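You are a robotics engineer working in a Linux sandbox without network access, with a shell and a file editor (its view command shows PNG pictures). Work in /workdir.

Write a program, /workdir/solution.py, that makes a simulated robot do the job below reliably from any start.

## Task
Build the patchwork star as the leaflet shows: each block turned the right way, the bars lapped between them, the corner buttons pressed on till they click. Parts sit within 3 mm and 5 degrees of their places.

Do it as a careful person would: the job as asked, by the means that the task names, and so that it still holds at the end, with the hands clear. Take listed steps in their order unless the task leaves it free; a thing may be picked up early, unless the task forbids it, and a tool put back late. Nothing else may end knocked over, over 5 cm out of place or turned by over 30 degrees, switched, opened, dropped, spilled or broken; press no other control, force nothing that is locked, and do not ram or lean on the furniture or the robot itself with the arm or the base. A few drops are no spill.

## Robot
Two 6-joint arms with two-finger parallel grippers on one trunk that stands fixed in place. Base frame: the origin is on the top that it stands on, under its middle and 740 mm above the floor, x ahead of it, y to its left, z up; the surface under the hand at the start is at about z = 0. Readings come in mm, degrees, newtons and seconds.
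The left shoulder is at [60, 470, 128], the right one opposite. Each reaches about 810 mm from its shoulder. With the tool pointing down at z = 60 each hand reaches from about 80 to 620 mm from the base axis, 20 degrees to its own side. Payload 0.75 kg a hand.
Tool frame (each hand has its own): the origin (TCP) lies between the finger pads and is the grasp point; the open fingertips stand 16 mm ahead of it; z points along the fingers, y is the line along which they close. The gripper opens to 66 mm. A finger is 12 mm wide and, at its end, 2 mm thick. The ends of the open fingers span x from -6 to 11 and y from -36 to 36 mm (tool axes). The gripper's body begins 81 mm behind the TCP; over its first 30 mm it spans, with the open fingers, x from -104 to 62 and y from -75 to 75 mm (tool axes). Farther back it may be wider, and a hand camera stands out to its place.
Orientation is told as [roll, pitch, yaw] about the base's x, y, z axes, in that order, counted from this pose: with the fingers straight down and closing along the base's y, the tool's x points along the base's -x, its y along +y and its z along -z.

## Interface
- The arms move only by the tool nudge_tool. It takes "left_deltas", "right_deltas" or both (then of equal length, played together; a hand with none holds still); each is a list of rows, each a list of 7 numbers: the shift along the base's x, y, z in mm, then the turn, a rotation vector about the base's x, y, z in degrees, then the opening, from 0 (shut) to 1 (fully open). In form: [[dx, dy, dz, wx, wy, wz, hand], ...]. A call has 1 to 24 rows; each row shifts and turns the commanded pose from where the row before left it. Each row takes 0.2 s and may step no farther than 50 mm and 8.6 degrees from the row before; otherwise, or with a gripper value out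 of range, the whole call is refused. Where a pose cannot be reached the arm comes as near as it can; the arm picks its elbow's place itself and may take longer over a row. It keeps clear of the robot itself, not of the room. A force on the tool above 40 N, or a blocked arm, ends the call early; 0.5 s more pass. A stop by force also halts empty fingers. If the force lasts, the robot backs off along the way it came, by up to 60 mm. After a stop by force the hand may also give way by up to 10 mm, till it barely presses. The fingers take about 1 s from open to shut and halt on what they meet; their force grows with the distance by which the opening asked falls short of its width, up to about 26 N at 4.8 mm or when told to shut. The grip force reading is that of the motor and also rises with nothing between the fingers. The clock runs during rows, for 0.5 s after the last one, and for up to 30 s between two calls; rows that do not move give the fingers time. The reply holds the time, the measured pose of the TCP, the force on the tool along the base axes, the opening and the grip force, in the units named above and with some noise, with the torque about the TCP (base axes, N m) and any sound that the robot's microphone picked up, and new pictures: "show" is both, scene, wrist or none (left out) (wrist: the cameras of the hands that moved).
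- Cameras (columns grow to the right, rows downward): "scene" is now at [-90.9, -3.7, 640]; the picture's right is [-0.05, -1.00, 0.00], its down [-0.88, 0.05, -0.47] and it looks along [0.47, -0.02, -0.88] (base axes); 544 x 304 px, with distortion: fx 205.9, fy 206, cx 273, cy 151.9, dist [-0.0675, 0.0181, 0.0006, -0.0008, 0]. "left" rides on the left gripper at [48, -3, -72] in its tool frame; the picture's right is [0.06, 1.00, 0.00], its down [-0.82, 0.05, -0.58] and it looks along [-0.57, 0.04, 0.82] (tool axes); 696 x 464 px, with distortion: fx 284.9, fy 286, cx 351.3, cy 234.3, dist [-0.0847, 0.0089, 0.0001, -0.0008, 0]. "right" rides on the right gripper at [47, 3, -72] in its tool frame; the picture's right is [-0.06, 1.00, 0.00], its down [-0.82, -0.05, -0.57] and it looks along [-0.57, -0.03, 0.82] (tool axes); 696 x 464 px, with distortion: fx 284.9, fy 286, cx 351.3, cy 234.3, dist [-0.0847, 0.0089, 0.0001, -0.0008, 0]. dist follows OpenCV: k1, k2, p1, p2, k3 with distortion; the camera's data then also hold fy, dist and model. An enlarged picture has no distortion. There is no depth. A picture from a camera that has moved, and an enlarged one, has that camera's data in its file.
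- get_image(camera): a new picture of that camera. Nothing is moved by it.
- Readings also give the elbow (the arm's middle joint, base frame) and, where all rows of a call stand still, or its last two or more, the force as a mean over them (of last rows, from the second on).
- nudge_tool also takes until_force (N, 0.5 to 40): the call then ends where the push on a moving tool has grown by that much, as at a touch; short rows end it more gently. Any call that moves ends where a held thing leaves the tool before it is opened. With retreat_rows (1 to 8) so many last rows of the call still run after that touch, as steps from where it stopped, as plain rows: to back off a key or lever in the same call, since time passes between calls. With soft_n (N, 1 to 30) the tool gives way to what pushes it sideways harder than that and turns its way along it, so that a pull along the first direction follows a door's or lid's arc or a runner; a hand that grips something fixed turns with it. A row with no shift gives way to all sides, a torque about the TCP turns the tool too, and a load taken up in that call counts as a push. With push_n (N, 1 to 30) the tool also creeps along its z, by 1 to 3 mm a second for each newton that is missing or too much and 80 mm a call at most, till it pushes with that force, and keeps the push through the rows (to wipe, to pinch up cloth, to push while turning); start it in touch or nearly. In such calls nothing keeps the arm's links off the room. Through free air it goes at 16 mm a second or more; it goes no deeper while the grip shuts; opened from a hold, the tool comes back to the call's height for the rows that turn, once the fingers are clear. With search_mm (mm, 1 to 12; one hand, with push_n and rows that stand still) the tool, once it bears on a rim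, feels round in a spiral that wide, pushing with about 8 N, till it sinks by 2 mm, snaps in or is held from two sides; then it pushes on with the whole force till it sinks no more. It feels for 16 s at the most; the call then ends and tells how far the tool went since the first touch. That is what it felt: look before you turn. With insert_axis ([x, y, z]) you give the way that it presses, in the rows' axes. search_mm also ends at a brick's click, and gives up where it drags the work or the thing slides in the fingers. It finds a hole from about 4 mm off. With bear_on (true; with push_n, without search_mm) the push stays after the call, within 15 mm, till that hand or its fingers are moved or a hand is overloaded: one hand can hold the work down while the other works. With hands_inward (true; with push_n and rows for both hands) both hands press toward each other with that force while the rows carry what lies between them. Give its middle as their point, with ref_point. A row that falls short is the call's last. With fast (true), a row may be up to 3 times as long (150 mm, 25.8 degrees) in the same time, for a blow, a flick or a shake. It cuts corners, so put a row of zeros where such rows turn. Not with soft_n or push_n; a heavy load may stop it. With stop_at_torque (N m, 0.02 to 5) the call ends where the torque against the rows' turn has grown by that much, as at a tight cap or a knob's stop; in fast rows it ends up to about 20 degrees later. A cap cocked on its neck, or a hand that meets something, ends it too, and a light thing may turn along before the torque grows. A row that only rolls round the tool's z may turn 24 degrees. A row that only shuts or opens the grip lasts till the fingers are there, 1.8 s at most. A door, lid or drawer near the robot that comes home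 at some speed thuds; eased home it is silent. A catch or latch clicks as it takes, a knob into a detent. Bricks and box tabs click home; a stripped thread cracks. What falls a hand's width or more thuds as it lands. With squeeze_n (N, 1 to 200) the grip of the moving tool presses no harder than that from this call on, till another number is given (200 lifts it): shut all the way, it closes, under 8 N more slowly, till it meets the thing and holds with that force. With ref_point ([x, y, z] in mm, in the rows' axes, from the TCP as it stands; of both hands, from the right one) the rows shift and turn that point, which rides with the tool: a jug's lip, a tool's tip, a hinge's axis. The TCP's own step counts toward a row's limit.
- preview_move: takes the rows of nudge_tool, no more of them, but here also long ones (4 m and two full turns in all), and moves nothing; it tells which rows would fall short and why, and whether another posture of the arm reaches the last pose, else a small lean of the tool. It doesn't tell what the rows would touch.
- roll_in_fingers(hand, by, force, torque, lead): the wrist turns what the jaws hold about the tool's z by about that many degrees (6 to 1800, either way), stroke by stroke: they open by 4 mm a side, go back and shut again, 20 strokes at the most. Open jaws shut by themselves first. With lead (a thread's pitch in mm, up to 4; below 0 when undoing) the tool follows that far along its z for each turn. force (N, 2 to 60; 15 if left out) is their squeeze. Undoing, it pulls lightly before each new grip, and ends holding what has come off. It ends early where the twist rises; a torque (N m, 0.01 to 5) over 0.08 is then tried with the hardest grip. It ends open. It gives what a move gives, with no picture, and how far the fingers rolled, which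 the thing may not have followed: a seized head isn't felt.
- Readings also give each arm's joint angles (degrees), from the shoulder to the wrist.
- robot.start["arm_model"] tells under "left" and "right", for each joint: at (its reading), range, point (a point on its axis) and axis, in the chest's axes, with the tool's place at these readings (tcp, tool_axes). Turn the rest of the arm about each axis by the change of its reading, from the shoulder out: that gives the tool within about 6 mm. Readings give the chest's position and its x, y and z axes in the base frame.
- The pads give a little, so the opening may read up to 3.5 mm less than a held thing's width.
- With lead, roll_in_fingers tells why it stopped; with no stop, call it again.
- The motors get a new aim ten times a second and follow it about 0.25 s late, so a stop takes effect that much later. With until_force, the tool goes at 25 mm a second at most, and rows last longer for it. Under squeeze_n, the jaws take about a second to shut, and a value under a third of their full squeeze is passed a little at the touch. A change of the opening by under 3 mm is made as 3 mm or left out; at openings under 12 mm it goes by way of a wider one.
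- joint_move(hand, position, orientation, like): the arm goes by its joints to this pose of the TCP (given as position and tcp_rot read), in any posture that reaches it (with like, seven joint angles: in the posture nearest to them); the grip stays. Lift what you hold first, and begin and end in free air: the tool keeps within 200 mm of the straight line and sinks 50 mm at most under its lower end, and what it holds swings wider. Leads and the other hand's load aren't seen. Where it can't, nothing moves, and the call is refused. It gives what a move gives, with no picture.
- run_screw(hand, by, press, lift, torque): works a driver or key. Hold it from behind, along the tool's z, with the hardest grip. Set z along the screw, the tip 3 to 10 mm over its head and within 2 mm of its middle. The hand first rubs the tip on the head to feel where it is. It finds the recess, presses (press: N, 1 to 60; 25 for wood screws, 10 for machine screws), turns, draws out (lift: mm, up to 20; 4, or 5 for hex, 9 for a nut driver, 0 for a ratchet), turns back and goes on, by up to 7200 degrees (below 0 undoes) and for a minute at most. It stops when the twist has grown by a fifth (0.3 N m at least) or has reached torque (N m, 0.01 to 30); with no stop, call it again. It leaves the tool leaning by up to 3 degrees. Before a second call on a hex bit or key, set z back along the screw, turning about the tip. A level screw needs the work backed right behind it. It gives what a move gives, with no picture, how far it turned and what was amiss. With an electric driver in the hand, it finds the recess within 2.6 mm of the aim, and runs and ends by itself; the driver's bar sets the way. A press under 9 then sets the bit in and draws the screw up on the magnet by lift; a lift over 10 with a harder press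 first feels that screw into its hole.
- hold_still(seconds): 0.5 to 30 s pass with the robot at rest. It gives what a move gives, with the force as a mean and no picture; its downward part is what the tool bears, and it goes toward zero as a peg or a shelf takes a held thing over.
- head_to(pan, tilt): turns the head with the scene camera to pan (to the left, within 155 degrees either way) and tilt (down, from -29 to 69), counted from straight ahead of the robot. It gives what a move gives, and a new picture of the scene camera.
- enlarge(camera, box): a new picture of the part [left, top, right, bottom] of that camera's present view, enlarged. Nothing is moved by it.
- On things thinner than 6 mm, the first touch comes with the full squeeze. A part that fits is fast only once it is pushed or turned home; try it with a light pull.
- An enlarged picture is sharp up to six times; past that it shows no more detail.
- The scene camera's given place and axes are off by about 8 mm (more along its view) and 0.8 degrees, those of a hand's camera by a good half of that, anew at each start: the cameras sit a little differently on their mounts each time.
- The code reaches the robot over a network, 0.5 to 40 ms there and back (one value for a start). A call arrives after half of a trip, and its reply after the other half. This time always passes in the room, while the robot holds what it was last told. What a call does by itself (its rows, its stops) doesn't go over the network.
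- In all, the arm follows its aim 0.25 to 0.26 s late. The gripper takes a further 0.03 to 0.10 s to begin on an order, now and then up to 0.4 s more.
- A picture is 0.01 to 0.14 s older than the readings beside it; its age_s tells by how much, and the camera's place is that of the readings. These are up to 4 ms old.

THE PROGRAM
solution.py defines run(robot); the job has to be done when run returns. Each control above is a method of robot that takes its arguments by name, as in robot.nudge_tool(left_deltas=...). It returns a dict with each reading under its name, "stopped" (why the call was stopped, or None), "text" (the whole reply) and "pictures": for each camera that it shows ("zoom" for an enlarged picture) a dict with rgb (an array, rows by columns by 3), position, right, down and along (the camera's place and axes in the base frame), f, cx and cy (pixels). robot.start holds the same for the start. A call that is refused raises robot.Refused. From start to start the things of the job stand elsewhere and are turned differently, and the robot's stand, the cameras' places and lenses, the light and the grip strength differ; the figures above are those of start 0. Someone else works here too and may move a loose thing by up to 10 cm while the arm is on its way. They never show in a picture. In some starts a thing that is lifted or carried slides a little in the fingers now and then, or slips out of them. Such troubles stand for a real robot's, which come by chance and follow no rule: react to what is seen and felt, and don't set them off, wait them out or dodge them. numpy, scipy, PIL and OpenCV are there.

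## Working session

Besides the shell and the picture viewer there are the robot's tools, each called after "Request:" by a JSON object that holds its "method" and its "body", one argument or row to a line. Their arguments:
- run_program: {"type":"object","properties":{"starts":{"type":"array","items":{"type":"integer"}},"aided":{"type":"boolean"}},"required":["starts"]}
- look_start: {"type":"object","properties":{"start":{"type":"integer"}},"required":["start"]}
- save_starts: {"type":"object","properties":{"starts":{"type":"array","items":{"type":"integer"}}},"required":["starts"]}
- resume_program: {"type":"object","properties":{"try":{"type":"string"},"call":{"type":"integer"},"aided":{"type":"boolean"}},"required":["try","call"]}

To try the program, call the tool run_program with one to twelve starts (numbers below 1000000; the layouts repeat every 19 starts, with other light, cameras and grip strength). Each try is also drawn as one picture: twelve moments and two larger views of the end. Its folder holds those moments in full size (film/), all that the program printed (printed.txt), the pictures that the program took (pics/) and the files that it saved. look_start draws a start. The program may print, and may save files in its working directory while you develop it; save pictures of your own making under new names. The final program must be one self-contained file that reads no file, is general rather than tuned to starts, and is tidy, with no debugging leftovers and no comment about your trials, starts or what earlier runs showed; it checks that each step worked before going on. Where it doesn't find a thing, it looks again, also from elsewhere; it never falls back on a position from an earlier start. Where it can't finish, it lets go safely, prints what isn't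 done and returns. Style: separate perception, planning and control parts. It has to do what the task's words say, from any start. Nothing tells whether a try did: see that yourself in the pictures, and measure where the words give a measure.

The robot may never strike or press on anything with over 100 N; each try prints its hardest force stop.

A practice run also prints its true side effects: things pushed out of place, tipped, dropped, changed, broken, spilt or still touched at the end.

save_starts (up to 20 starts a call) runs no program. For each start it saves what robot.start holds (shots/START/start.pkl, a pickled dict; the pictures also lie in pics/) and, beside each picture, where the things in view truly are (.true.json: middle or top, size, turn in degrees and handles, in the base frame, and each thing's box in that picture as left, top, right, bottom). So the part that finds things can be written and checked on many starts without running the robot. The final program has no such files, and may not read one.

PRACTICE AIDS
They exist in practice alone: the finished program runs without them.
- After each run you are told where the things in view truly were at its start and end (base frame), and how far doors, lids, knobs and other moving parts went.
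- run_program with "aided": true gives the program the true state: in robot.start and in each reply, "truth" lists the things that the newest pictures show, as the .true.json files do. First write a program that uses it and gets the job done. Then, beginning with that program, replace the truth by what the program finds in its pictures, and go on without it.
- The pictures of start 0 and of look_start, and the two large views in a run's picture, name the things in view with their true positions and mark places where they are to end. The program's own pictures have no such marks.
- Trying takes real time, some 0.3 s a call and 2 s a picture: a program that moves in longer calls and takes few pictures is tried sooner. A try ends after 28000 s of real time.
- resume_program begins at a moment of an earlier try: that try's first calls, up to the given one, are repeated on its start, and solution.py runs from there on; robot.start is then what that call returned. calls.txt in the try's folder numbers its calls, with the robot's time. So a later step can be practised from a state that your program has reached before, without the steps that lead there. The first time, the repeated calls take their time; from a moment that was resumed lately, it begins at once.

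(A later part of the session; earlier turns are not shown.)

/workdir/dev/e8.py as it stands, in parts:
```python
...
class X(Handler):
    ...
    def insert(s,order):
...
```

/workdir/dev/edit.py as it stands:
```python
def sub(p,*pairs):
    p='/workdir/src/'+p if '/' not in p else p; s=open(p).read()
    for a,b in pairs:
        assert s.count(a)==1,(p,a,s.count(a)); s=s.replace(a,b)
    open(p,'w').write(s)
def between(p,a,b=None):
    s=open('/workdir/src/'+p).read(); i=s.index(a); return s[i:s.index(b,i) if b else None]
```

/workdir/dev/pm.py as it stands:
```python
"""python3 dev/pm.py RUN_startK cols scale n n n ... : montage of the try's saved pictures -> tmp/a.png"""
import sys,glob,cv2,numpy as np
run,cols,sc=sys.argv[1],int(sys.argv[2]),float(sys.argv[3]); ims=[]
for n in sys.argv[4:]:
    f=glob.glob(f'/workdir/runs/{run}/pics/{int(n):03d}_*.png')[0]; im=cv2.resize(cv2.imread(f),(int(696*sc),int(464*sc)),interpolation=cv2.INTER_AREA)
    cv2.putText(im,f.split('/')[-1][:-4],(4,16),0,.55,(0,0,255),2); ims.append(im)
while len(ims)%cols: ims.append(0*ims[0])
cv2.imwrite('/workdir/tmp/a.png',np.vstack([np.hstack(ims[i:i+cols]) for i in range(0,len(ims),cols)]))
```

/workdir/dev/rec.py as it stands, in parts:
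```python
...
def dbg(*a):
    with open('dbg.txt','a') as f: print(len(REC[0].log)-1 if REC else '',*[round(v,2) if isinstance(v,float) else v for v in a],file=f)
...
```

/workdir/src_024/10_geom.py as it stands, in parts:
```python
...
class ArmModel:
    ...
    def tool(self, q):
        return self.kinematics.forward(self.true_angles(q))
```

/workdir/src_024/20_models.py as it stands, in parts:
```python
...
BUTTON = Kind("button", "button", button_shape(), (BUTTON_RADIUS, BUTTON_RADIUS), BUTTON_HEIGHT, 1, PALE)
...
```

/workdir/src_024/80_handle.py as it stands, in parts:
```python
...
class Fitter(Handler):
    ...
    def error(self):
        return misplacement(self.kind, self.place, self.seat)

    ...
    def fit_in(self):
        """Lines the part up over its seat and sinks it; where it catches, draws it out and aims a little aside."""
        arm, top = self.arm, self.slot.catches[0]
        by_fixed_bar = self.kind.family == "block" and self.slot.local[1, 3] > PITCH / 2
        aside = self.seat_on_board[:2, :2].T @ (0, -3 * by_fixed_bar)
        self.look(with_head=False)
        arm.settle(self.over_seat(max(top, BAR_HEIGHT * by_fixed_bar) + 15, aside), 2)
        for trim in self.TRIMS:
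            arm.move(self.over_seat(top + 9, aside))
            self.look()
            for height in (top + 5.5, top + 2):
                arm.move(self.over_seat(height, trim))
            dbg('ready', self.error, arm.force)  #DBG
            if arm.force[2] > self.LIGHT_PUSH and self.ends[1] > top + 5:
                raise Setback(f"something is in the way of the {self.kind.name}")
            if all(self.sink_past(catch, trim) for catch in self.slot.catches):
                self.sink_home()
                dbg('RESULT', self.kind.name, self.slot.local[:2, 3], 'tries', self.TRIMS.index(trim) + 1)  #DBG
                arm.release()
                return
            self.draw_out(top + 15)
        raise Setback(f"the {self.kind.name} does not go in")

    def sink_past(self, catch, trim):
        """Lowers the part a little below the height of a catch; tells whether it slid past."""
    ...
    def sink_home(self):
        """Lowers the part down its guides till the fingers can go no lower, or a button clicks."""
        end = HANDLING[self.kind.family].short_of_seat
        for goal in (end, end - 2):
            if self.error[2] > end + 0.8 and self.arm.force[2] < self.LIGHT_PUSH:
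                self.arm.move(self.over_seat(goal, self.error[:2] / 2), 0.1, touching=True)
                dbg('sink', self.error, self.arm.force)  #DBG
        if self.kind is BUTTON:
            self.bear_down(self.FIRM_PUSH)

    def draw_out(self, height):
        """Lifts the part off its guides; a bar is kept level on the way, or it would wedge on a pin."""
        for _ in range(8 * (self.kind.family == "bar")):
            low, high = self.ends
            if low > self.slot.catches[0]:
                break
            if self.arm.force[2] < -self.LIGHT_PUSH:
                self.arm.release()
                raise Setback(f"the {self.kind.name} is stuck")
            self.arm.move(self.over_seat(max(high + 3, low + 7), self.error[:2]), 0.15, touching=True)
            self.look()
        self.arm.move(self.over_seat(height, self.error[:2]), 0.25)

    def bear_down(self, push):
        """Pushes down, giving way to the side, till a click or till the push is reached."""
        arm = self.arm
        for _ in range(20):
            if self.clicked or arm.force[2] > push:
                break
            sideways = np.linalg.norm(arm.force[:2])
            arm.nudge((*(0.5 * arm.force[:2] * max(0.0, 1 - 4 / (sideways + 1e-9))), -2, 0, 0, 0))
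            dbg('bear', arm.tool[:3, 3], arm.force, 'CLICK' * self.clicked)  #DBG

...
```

View /workdir/tmp/a.png

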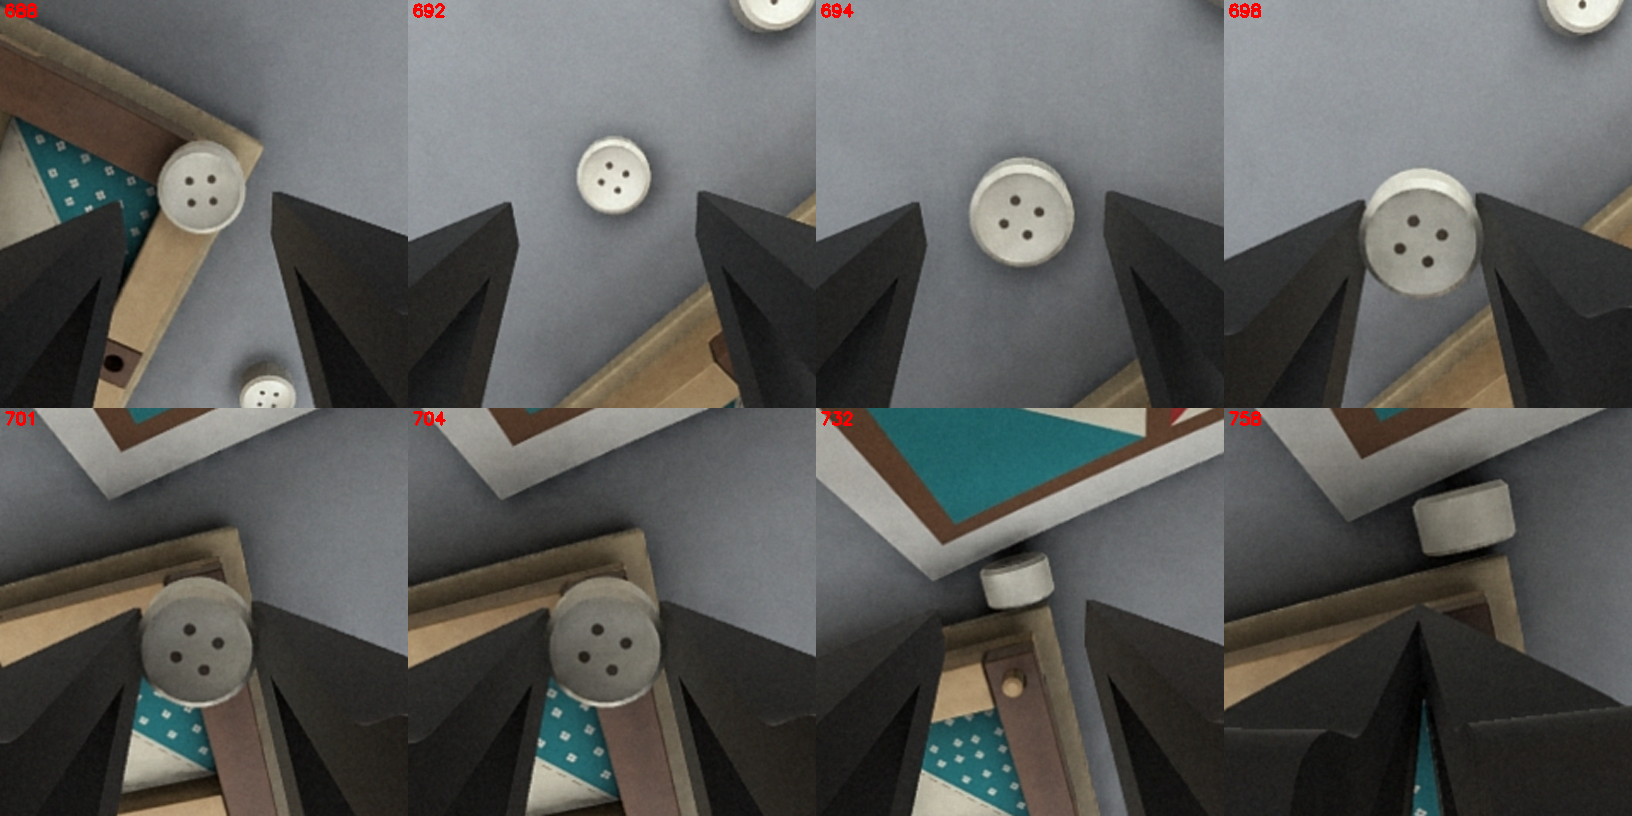

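```bash
cd /workdir && cat > tmp/btn.py <<'E'
import glob,re,sys
import numpy as np
rows=[]
for f in sorted(sum((glob.glob(f'runs/{r}_start*/dbg.txt') for r in sys.argv[1:]),[])):
    cur=None
    for l in open(f):
        w=l.split()
        if w[1] in('MOVE','RESCUE','SURVEY'):
            cur=dict(f=f.split('/')[1],k=w[0],hand=w[2],lean=w[-3],reach=w[-1],L=[]) if w[1]=='MOVE' and w[3]=='button' and 'None' not in l else None
            if cur: rows.append(cur)
        elif cur: cur['L'].append(l)
for c in rows:
    L=c['L']; s=''
    for l in L:
        w=l.split(); v=[np.array(x.split(),float) for x in re.findall(r'\[([^\]]*)\]',l)]
        if w[1]=='ready': s+=f' | R({v[0][0]:.1f},{v[0][1]:.1f})'
        if w[1] in('tap','sink'): s+=f' {w[1][0]}{v[0][2]:.1f}/{v[1][2]:.0f}'
        if w[1]=='bear': s+='C' if 'CLICK' in l else '.'
        if w[1]=='press': s+=' P'
        if w[1]=='SETBACK': s+=' SB'
    print(c['f'][:3],c['f'][9:],c['k'],c['hand'][0],c['lean'],c['reach'],s)
E
python3 tmp/btn.py 017 021 | cut -c1-170
```

```text
017 200 688 l 12 389  | R(0.2,0.4) t4.8/1 s0.4/3.C
017 200 719 l 12 529  | R(0.1,0.2) t5.8/2 s1.8/5 s1.7/7C
017 200 742 r 12 434  | R(-0.2,-1.1) t5.7/1 s0.7/4.C
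017 200 768 r 12 562  | R(1.0,-0.6) t6.7/2 t1.2/1 s1.1/-1 s0.2/5.C
017 203 770 l 12 423  | R(-0.6,-0.1) t5.0/1 s0.3/4.C
017 203 795 r 12 447  | R(-0.4,-0.4) t6.2/1 s1.6/2 s0.5/6..C
017 203 822 l 12 547  | R(1.1,-2.2) t8.6/8 | R(0.8,-0.5) t5.1/0 s1.3/2 s1.2/6..C
017 203 855 r 12 608  | R(-2.5,1.0) t7.8/6 t7.6/10 | R(0.4,0.2) t3.9/1 s0.4/1..C
017 205 651 l 12 368  | R(0.8,-1.4) t4.4/1 s0.9/5 s0.5/12
017 205 677 l 12 473  | R(0.0,0.6) t4.6/1 s1.1/5 s0.9/5.C
017 205 703 r 12 446  | R(1.6,0.7) t5.3/0 s1.1/5 s1.0/8.CTraceback (most recent call last):
  File "/workdir/tmp/btn.py", line 15, in <module>
    w=l.split(); v=[np.array(x.split(),float) for x in re.findall(r'\[([^\]]*)\]',l)]
                    ~~~~~~~~^^^^^^^^^^^^^^^^^
ValueError: could not convert string to float: '0.48,'
```

```bash
cd /workdir && sed -i "s/np.array(x.split(),float)/np.array(x.replace(',',' ').split(),float)/" tmp/btn.py && python3 tmp/btn.py 015 017 021 | cut -c1-170
```

```text
015 100 2250 l 12 333  | R(-1.1,0.6) t5.0/0 s0.9/4 s0.8/10C
015 100 2277 l 12 502  SB
015 100 2298 l 24 502  SB
015 100 2323 r 12 539  | R(-1.9,1.0) t5.6/1 s1.3/2 s0.5/4....C
015 100 2352 l 12 511  | R(-1.6,-1.1) t6.5/2 t5.5/-0 s0.5/2....C
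015 100 2383 l 24 636  | R(0.5,-1.5) t4.8/2 s4.9/4 s5.0/5.................... SB
015 100 2439 r 24 649  SB
015 100 2467 r 24 649  | R(0.2,-0.8) t1.7/-0 s-0.3/2.........C
015 101 1384 l 12 350  | R(0.9,0.7) t5.6/3 s-0.6/4.C
015 101 1410 l 12 491  SB
015 101 1432 l 24 490  | R(-1.4,-1.2) t5.0/1 s1.1/2 s1.0/4..C
015 101 1458 l 12 545  | R(1.3,0.4) t3.1/1 s2.8/1 s1.8/2..C
015 101 1486 l 24 646  | R(0.5,-0.9) t2.0/-0 s1.1/1 s1.0/4C
015 102 1726 r 12 464  | R(0.9,-1.9) t6.0/1 s1.4/2 s1.4/4...C
015 102 1754 l 12 411  | R(-0.4,0.7) t6.4/1 t4.0/1 s0.9/5 s0.8/7C
015 102 1779 l 12 559  | R(-0.3,1.1) t6.0/1 s1.0/7 s1.1/4.C
015 102 1803 r 12 603  | R(1.1,0.1) t8.1/0 t4.6/1 s4.3/1 s1.3/2.C
015 103 2289 l 12 313  SB
015 103 2310 l 24 313  SB
015 103 2340 l 0 313  SB
015 103 2408 r 12 532  SB
015 103 2491 r 24 532  SB
015 103 2523 l 12 313  SB
015 103 2552 l 24 313  SB
015 103 2581 l 0 313  SB
015 103 2663 r 0 532  SB
015 103 2742 r 12 532  SB
015 103 2828 r 24 532  SB
017 200 688 l 12 389  | R(0.2,0.4) t4.8/1 s0.4/3.C
017 200 719 l 12 529  | R(0.1,0.2) t5.8/2 s1.8/5 s1.7/7C
017 200 742 r 12 434  | R(-0.2,-1.1) t5.7/1 s0.7/4.C
017 200 768 r 12 562  | R(1.0,-0.6) t6.7/2 t1.2/1 s1.1/-1 s0.2/5.C
017 203 770 l 12 423  | R(-0.6,-0.1) t5.0/1 s0.3/4.C
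017 203 795 r 12 447  | R(-0.4,-0.4) t6.2/1 s1.6/2 s0.5/6..C
017 203 822 l 12 547  | R(1.1,-2.2) t8.6/8 | R(0.8,-0.5) t5.1/0 s1.3/2 s1.2/6..C
017 203 855 r 12 608  | R(-2.5,1.0) t7.8/6 t7.6/10 | R(0.4,0.2) t3.9/1 s0.4/1..C
017 205 651 l 12 368  | R(0.8,-1.4) t4.4/1 s0.9/5 s0.5/12
017 205 677 l 12 473  | R(0.0,0.6) t4.6/1 s1.1/5 s0.9/5.C
017 205 703 r 12 446  | R(1.6,0.7) t5.3/0 s1.1/5 s1.0/8.C
017 205 730 r 12 596  SB
017 205 799 r 24 596  | R(0.6,0.8) t5.4/1 s1.2/1 s0.7/3..C
017 207 693 l 12 395  | R(-0.1,-0.3) t4.8/2 s1.1/5 s1.0/10C
017 207 716 l 12 551  | R(0.8,0.9) t5.9/2 s3.4/1 s0.8/6.C
017 207 743 r 12 472  | R(-0.3,-1.1) t7.8/8 t7.5/11 | R(-0.7,-0.8) t7.1/5 t1.9/1 s0.6/5.C
017 207 778 r 24 605  | R(0.3,-0.3) t6.3/1 s1.4/1 s0.2/10.C
017 208 693 r 12 369  | R(-0.0,0.5) t4.3/1 s1.0/9C
017 208 717 r 12 510  SB
017 208 788 l 12 491  SB
017 208 811 r 24 510  | R(-1.1,0.1) t7.4/4 t3.1/1 s0.3/3..C
017 208 837 l 12 491  SB
017 208 1042 l 24 491  | R(0.4,0.1) t7.3/4 t4.2/1 s0.6/3...C
017 208 1070 l 24 636  | R(0.4,0.6) t3.7/1 s4.9/-0 s0.8/0....C
017 209 612 l 12 437  SB
017 209 634 r 12 410  | R(-0.1,-0.1) t5.4/1 s0.8/4.C
017 209 659 l 12 438  | R(-0.1,0.5) t5.4/2 s1.2/2 s0.9/6.C
017 209 686 l 12 566  | R(-1.4,-2.1) t7.0/3 t2.5/0 s1.6/-1 s0.2/6..C
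017 209 819 r 12 560  | R(-1.1,-1.2) t7.4/0 t4.2/0 s2.8/1 s1.3/2.C
021 211 677 l 12 435  | R(0.8,0.2) t4.7/2 s2.0/9.C
021 211 704 r 12 413  | R(-0.6,0.2) t7.0/4 t3.8/3 s-0.4/5..C
021 211 731 r 12 556  | R(-0.3,-0.1) t5.9/3 s-0.7/4.C
021 211 758 l 12 571  | R(-0.8,-1.9) t9.0/1 t8.6/8 t8.6/8 t8.3/15 | R(-0.9,0.9) t3.2/-1 s3.2/1 s1.3/7..C
021 212 925 r 12 348  | R(-0.4,0.2) t6.7/4 t3.1/1 s0.4/3..C
021 212 950 r 12 498  | R(-0.1,-0.4) t4.8/0 s0.7/3..C
021 212 975 r 12 537  | R(0.1,-0.1) t7.8/1 t4.3/-1 s1.0/6 s1.2/2..C
021 212 1002 r 24 644  | R(0.4,-1.1) t5.3/0 s0.7/5..C
021 213 759 l 12 369  | R(-0.5,-0.2) t4.8/2 s0.8/6.C
021 213 784 r 12 425  | R(0.1,0.7) t4.0/1 s0.2/10
021 213 810 r 12 541  | R(-0.9,0.1) t8.7/5 t8.8/4 t8.7/7 t8.6/9 | R(-0.3,0.4) t5.1/1 s4.9/0 s0.7/9..C
021 213 845 l 12 499  | R(0.5,0.8) t5.7/1 s1.3/6 s1.4/4..C
021 215 806 l 12 350  | R(0.8,0.9) t6.4/4 t3.6/1 s0.0/5C
021 215 836 l 12 490  | R(0.5,0.1) t5.5/1 s2.2/9C
021 215 860 l 12 545  | R(0.2,0.1) t5.1/-0 s3.1/1 s1.4/4.C
021 215 885 l 24 644  | R(0.3,-1.3) t7.6/0 t3.5/-1 s0.8/8..C
021 217 821 l 12 313  | R(0.0,0.8) t5.3/1 s1.5/6 s0.5/9
021 217 846 l 12 479  | R(0.1,0.1) t4.9/1 s0.8/6 s0.7/9C
021 217 871 l 12 496  SB
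021 217 903 l 24 494  | R(-0.5,-0.4) t4.2/1 s0.7/0.C
021 217 929 l 24 613  | R(-0.4,-0.4) t3.8/1 s0.3/4..C
021 218 968 l 12 357  | R(-0.2,1.6) t7.8/5 t4.0/1 s0.5/4..C
021 218 993 l 12 531  | R(0.4,0.8) t5.7/2 s0.5/0...C
021 218 1019 l 12 527  | R(-0.1,0.6) t5.6/10....C
021 218 1046 r 24 631  | R(-0.1,0.6) t6.3/1 t3.9/1 s2.3/1 s0.8/2..C
```

```bash
cd /workdir && awk '$1>=2383 && $1<=2440' runs/015_start100/dbg.txt | cut -c1-130; echo; awk '$1>=1019 && $1<=1046' runs/021_start218/dbg.txt | cut -c1-130
```

```text
2383   board 0.94 741 [ 0.04 -0.43  1.11  0.11  0.13  0.01]
2383 CHECK 0.85 [ 0.07  0.18 -0.44 -0.13 -0.23 -0.  ]
2383 MOVE left button [226.12  36.52] [106.5 106.5] lean 24 reach 636
2385 hover 0.6 [ 0.4   1.92 -4.41  0.01  0.    0.  ]
2387 hover 0.64 [ 0.22 -0.21  2.27 -0.    0.   -6.01]
2389 at part [ 0.32  0.17  0.82 -0.    0.05  0.17] [-0.8  1.1 -0.2]
2390 gripped 22.8 [-0.9  1.3  1.9]
2392   held 0.76 [-0.49 -0.11  2.26 -0.    0.01  0.01]
2395   board 0.85 279 [ 2.39 -1.97  2.71  0.06 -0.8   0.14]
2395   held 0.71 [-0.25 -0.02 -0.11 -0.01 -0.01 -0.02]
2395 look [-1.94  7.7  31.61  0.37] [ 0.3 -0.3  0.6]
2401   board 0.86 214 [-0.04  0.51  2.84  0.22 -0.76 -0.24]
2401   held 0.71 [-0.96  0.01 -0.12  0.    4.99  0.01]
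2401 look [-0.58 -1.58 18.31  0.19] [-3.1  1.2 -0.9]
2403 ready [ 0.46 -1.52  9.33 -0.19] [ 2.3 -3.3 -1.7]
2404 tap [-1.9   1.4   4.83  0.06] [ 1.  -0.9  1.9]
2405 sink [-0.66  2.08  4.88  0.28] [-0.4  0.2  3.9]
2406 sink [0.89 2.68 5.   0.13] [-2.2  3.2  4.7]
2407 bear [498.41  13.05  64.56] [-1.9  2.   4.7] 
2408 bear [498.75  12.58  64.58] [-2.2  1.9  6.2] 
2409 bear [499.22  11.96  64.8 ] [-0.8  0.8  6.8] 
2410 bear [499.63  11.44  64.82] [-0.3  1.1  8.2] 
2411 bear [500.14  10.83  64.6 ] [-0.6  2.  12.5] 
2412 bear [500.53  10.33  64.53] [-0.7  2.7 11.9] 
2413 bear [500.98  10.13  64.37] [-1.4  2.1 11.9] 
2414 bear [501.32   9.48  64.04] [-0.9  1.7 12.1] 
2415 bear [501.65   8.9   63.21] [ 0.2  0.4 13.3] 
2416 bear [501.94   8.23  62.45] [ 1.7 -2.2 14. ] 
2417 bear [501.95   7.74  62.07] [ 1.7 -1.7 14.1] 
2418 bear [501.86   7.08  61.77] [ 0.6 -1.1 13.1] 
2419 bear [501.64   6.02  60.48] [ 4.  -2.9 14.4] 
2420 bear [500.04   4.52  54.45] [ 3.6 -4.6 10.7] 
2421 bear [499.38   3.61  52.34] [ 2.6 -2.8 12.2] 
2422 bear [499.24   2.9   51.6 ] [ 3.1 -3.9 11.7] 
2423 bear [497.22   0.43  48.08] [ 4.3 -5.9 10.3] 
2424 bear [496.17  -1.26  46.42] [ 2.8 -4.5 11. ] 
2425 bear [495.65  -2.41  45.08] [ 1.8 -5.3 11. ] 
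2426 bear [493.57  -3.78  41.18] [-0.6 -1.9  9.7] 
2426 RESULT button [106.5 106.5] tries 1
2430   board 0.86 295 [-1.92 -1.67  1.73 -0.32  0.1   0.28]
2430 CHECK 0.42 [ 0.13 -0.13  5.02  0.19 -0.58 -0.  ]
2430 SETBACK the button does not sit in its place
2439 SURVEY 1 1
2439 MOVE right button [500.69 -33.03] [106.5 106.5] lean 24 reach 649

1019   board 0.77 520 [ 0.24  0.28  1.16 -0.9  -0.14  0.07]
1019 CHECK 0.88 [ 0.51 -0.4  -0.14 -0.08  1.31  0.  ]
1019 MOVE left button [238.08  54.3 ] [ 106.5 -106.5] lean 12 reach 527
1021 hover 0.93 0.83 [ 0.46  1.51 -1.74  0.02  0.01  0.  ]
1023 hover 0.96 0.68 [ 0.28 -0.07  0.92 -0.02  0.01 -0.  ]
1026 at part [ 0.9   2.58 -1.85 -0.35  0.2   0.21] [-0.2  0.5 -0.9]
1027 gripped 23.1 [-0.2  1.   0.2]
1029   held 0.92 [ 0.08 -2.68 -0.31  0.02  0.05  0.11]
1031   board 0.95 633 [-1.67 -2.29  1.31 -0.14 -0.31  0.12]
1031   held 0.9 [-0.06 -0.07 -0.04  0.    0.05  0.  ]
1031 look [ 0.09  3.92 30.19 -0.24] [-0.4 -0.4  0. ]
1034   board 0.95 516 [-0.12  0.03  1.14 -0.17 -0.3  -0.03]
1034   held 0.92 [-0.02 -0.04 -0.06 -0.    0.04  0.  ]
1034 look [-0.42  1.46 16.7   0.38] [-1.1  1.3 -1.3]
1036 ready [-0.05  0.57 10.82  0.1 ] [ 0.4 -0.3  1.7]
1037 tap [-0.05 -0.18  5.61 -0.05] [-1.4  0.4 10.2]
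1038 bear [507.12 191.62  65.62] [-1.5  1.3  1.5] 
1039 bear [506.76 191.39  63.32] [-1.5  0.8  1. ] 
1040 bear [507.1  191.15  62.11] [-2.5  2.4  3.7] 
1041 bear [507.17 191.29  61.67] [-4.1  2.1 11.4] 
1042 bear [506.59 191.63  60.99] [-5.5  2.6 13.7] CLICK
1042 RESULT button [ 106.5 -106.5] tries 1
1046   board 0.96 710 [ 0.16  0.22  1.17 -0.11 -0.29 -0.02]
1046 CHECK 0.86 [-0.65  0.1  -1.23 -0.16  0.17 -0.  ]
1046 MOVE right button [192.24   6.2 ] [-106.5 -106.5] lean 24 reach 631
```

```bash
cd /workdir && ls runs/024_start306/pics | grep png | sed 's/.png//' | sort -n | awk -F_ '$1>200 && $1<290 {printf "%s%s ", $1, substr($2,1,1)}'; python3 dev/pm.py 024_start306 3 0.8 250 252 257 259 263 269
```

```text
206l 209l 211l 215l 217l 226r 229r 233r 235r 238r 247r 250l 252l 257l 259l 263s 264z 265z 266z 267z 269l 276s 277z 278z 279z 280z 283r 285r 
```

View /workdir/tmp/a.png

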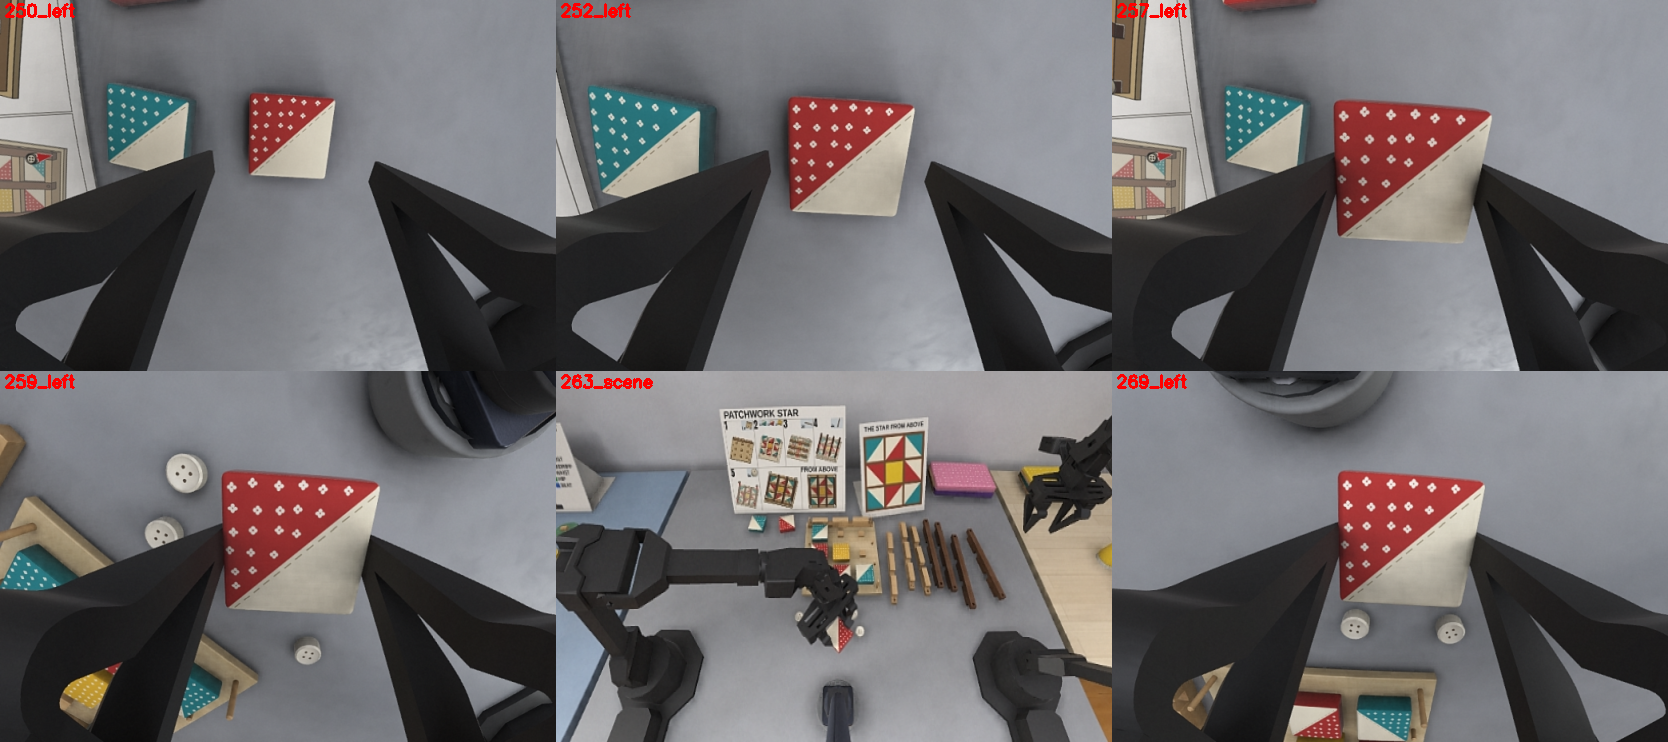

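```bash
cd /workdir && python3 - <<'E'
import sys; sys.path.insert(0,'dev')
from edit import *
sub('80_handle.py',
("""            if all(self.sink_past(catch, trim) for catch in self.slot.catches):
                self.sink_home()
""","""            if all(self.sink_past(catch, trim) for catch in self.slot.catches) and self.sink_home():
"""),
('''        """Lowers the part down its guides till the fingers can go no lower, or a button clicks."""
''','''        """Lowers the part down its guides till the fingers can go no lower; a button counts only with its click."""
'''),
("""            self.bear_down(self.FIRM_PUSH)

""","""            self.bear_down(self.FIRM_PUSH)
        return self.kind is not BUTTON or self.clicked

"""),
('''        """Lifts the part off its guides; a bar is kept level on the way, or it would wedge on a pin."""
        for _ in range(8 * (self.kind.family == "bar")):
''','''        """Lifts the part off its guides, gently where they are pins; a bar is kept level, or it would wedge."""
        for _ in range(8 * (self.kind.family != "block")):
'''),
('''        """Pushes down, giving way to the side, till a click or till the push is reached."""
        arm = self.arm
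        for _ in range(20):
            if self.clicked or arm.force[2] > push:
                break
''','''        """Pushes down, giving way to the side, till a click, till the push is reached or a held part slides off."""
        arm = self.arm
        for _ in range(20):
            slid_off = arm.cargo and (self.error[2] < -6 or np.linalg.norm(self.error[:2]) > 5)
            if self.clicked or arm.force[2] > push or slid_off:
                break
'''),
("dbg('bear', arm.tool[:3, 3], arm.force,","dbg('bear', self.error if arm.cargo else arm.tool[:3, 3], arm.force,"))
E
dev/build.sh
```

```text
2523 solution.py
```

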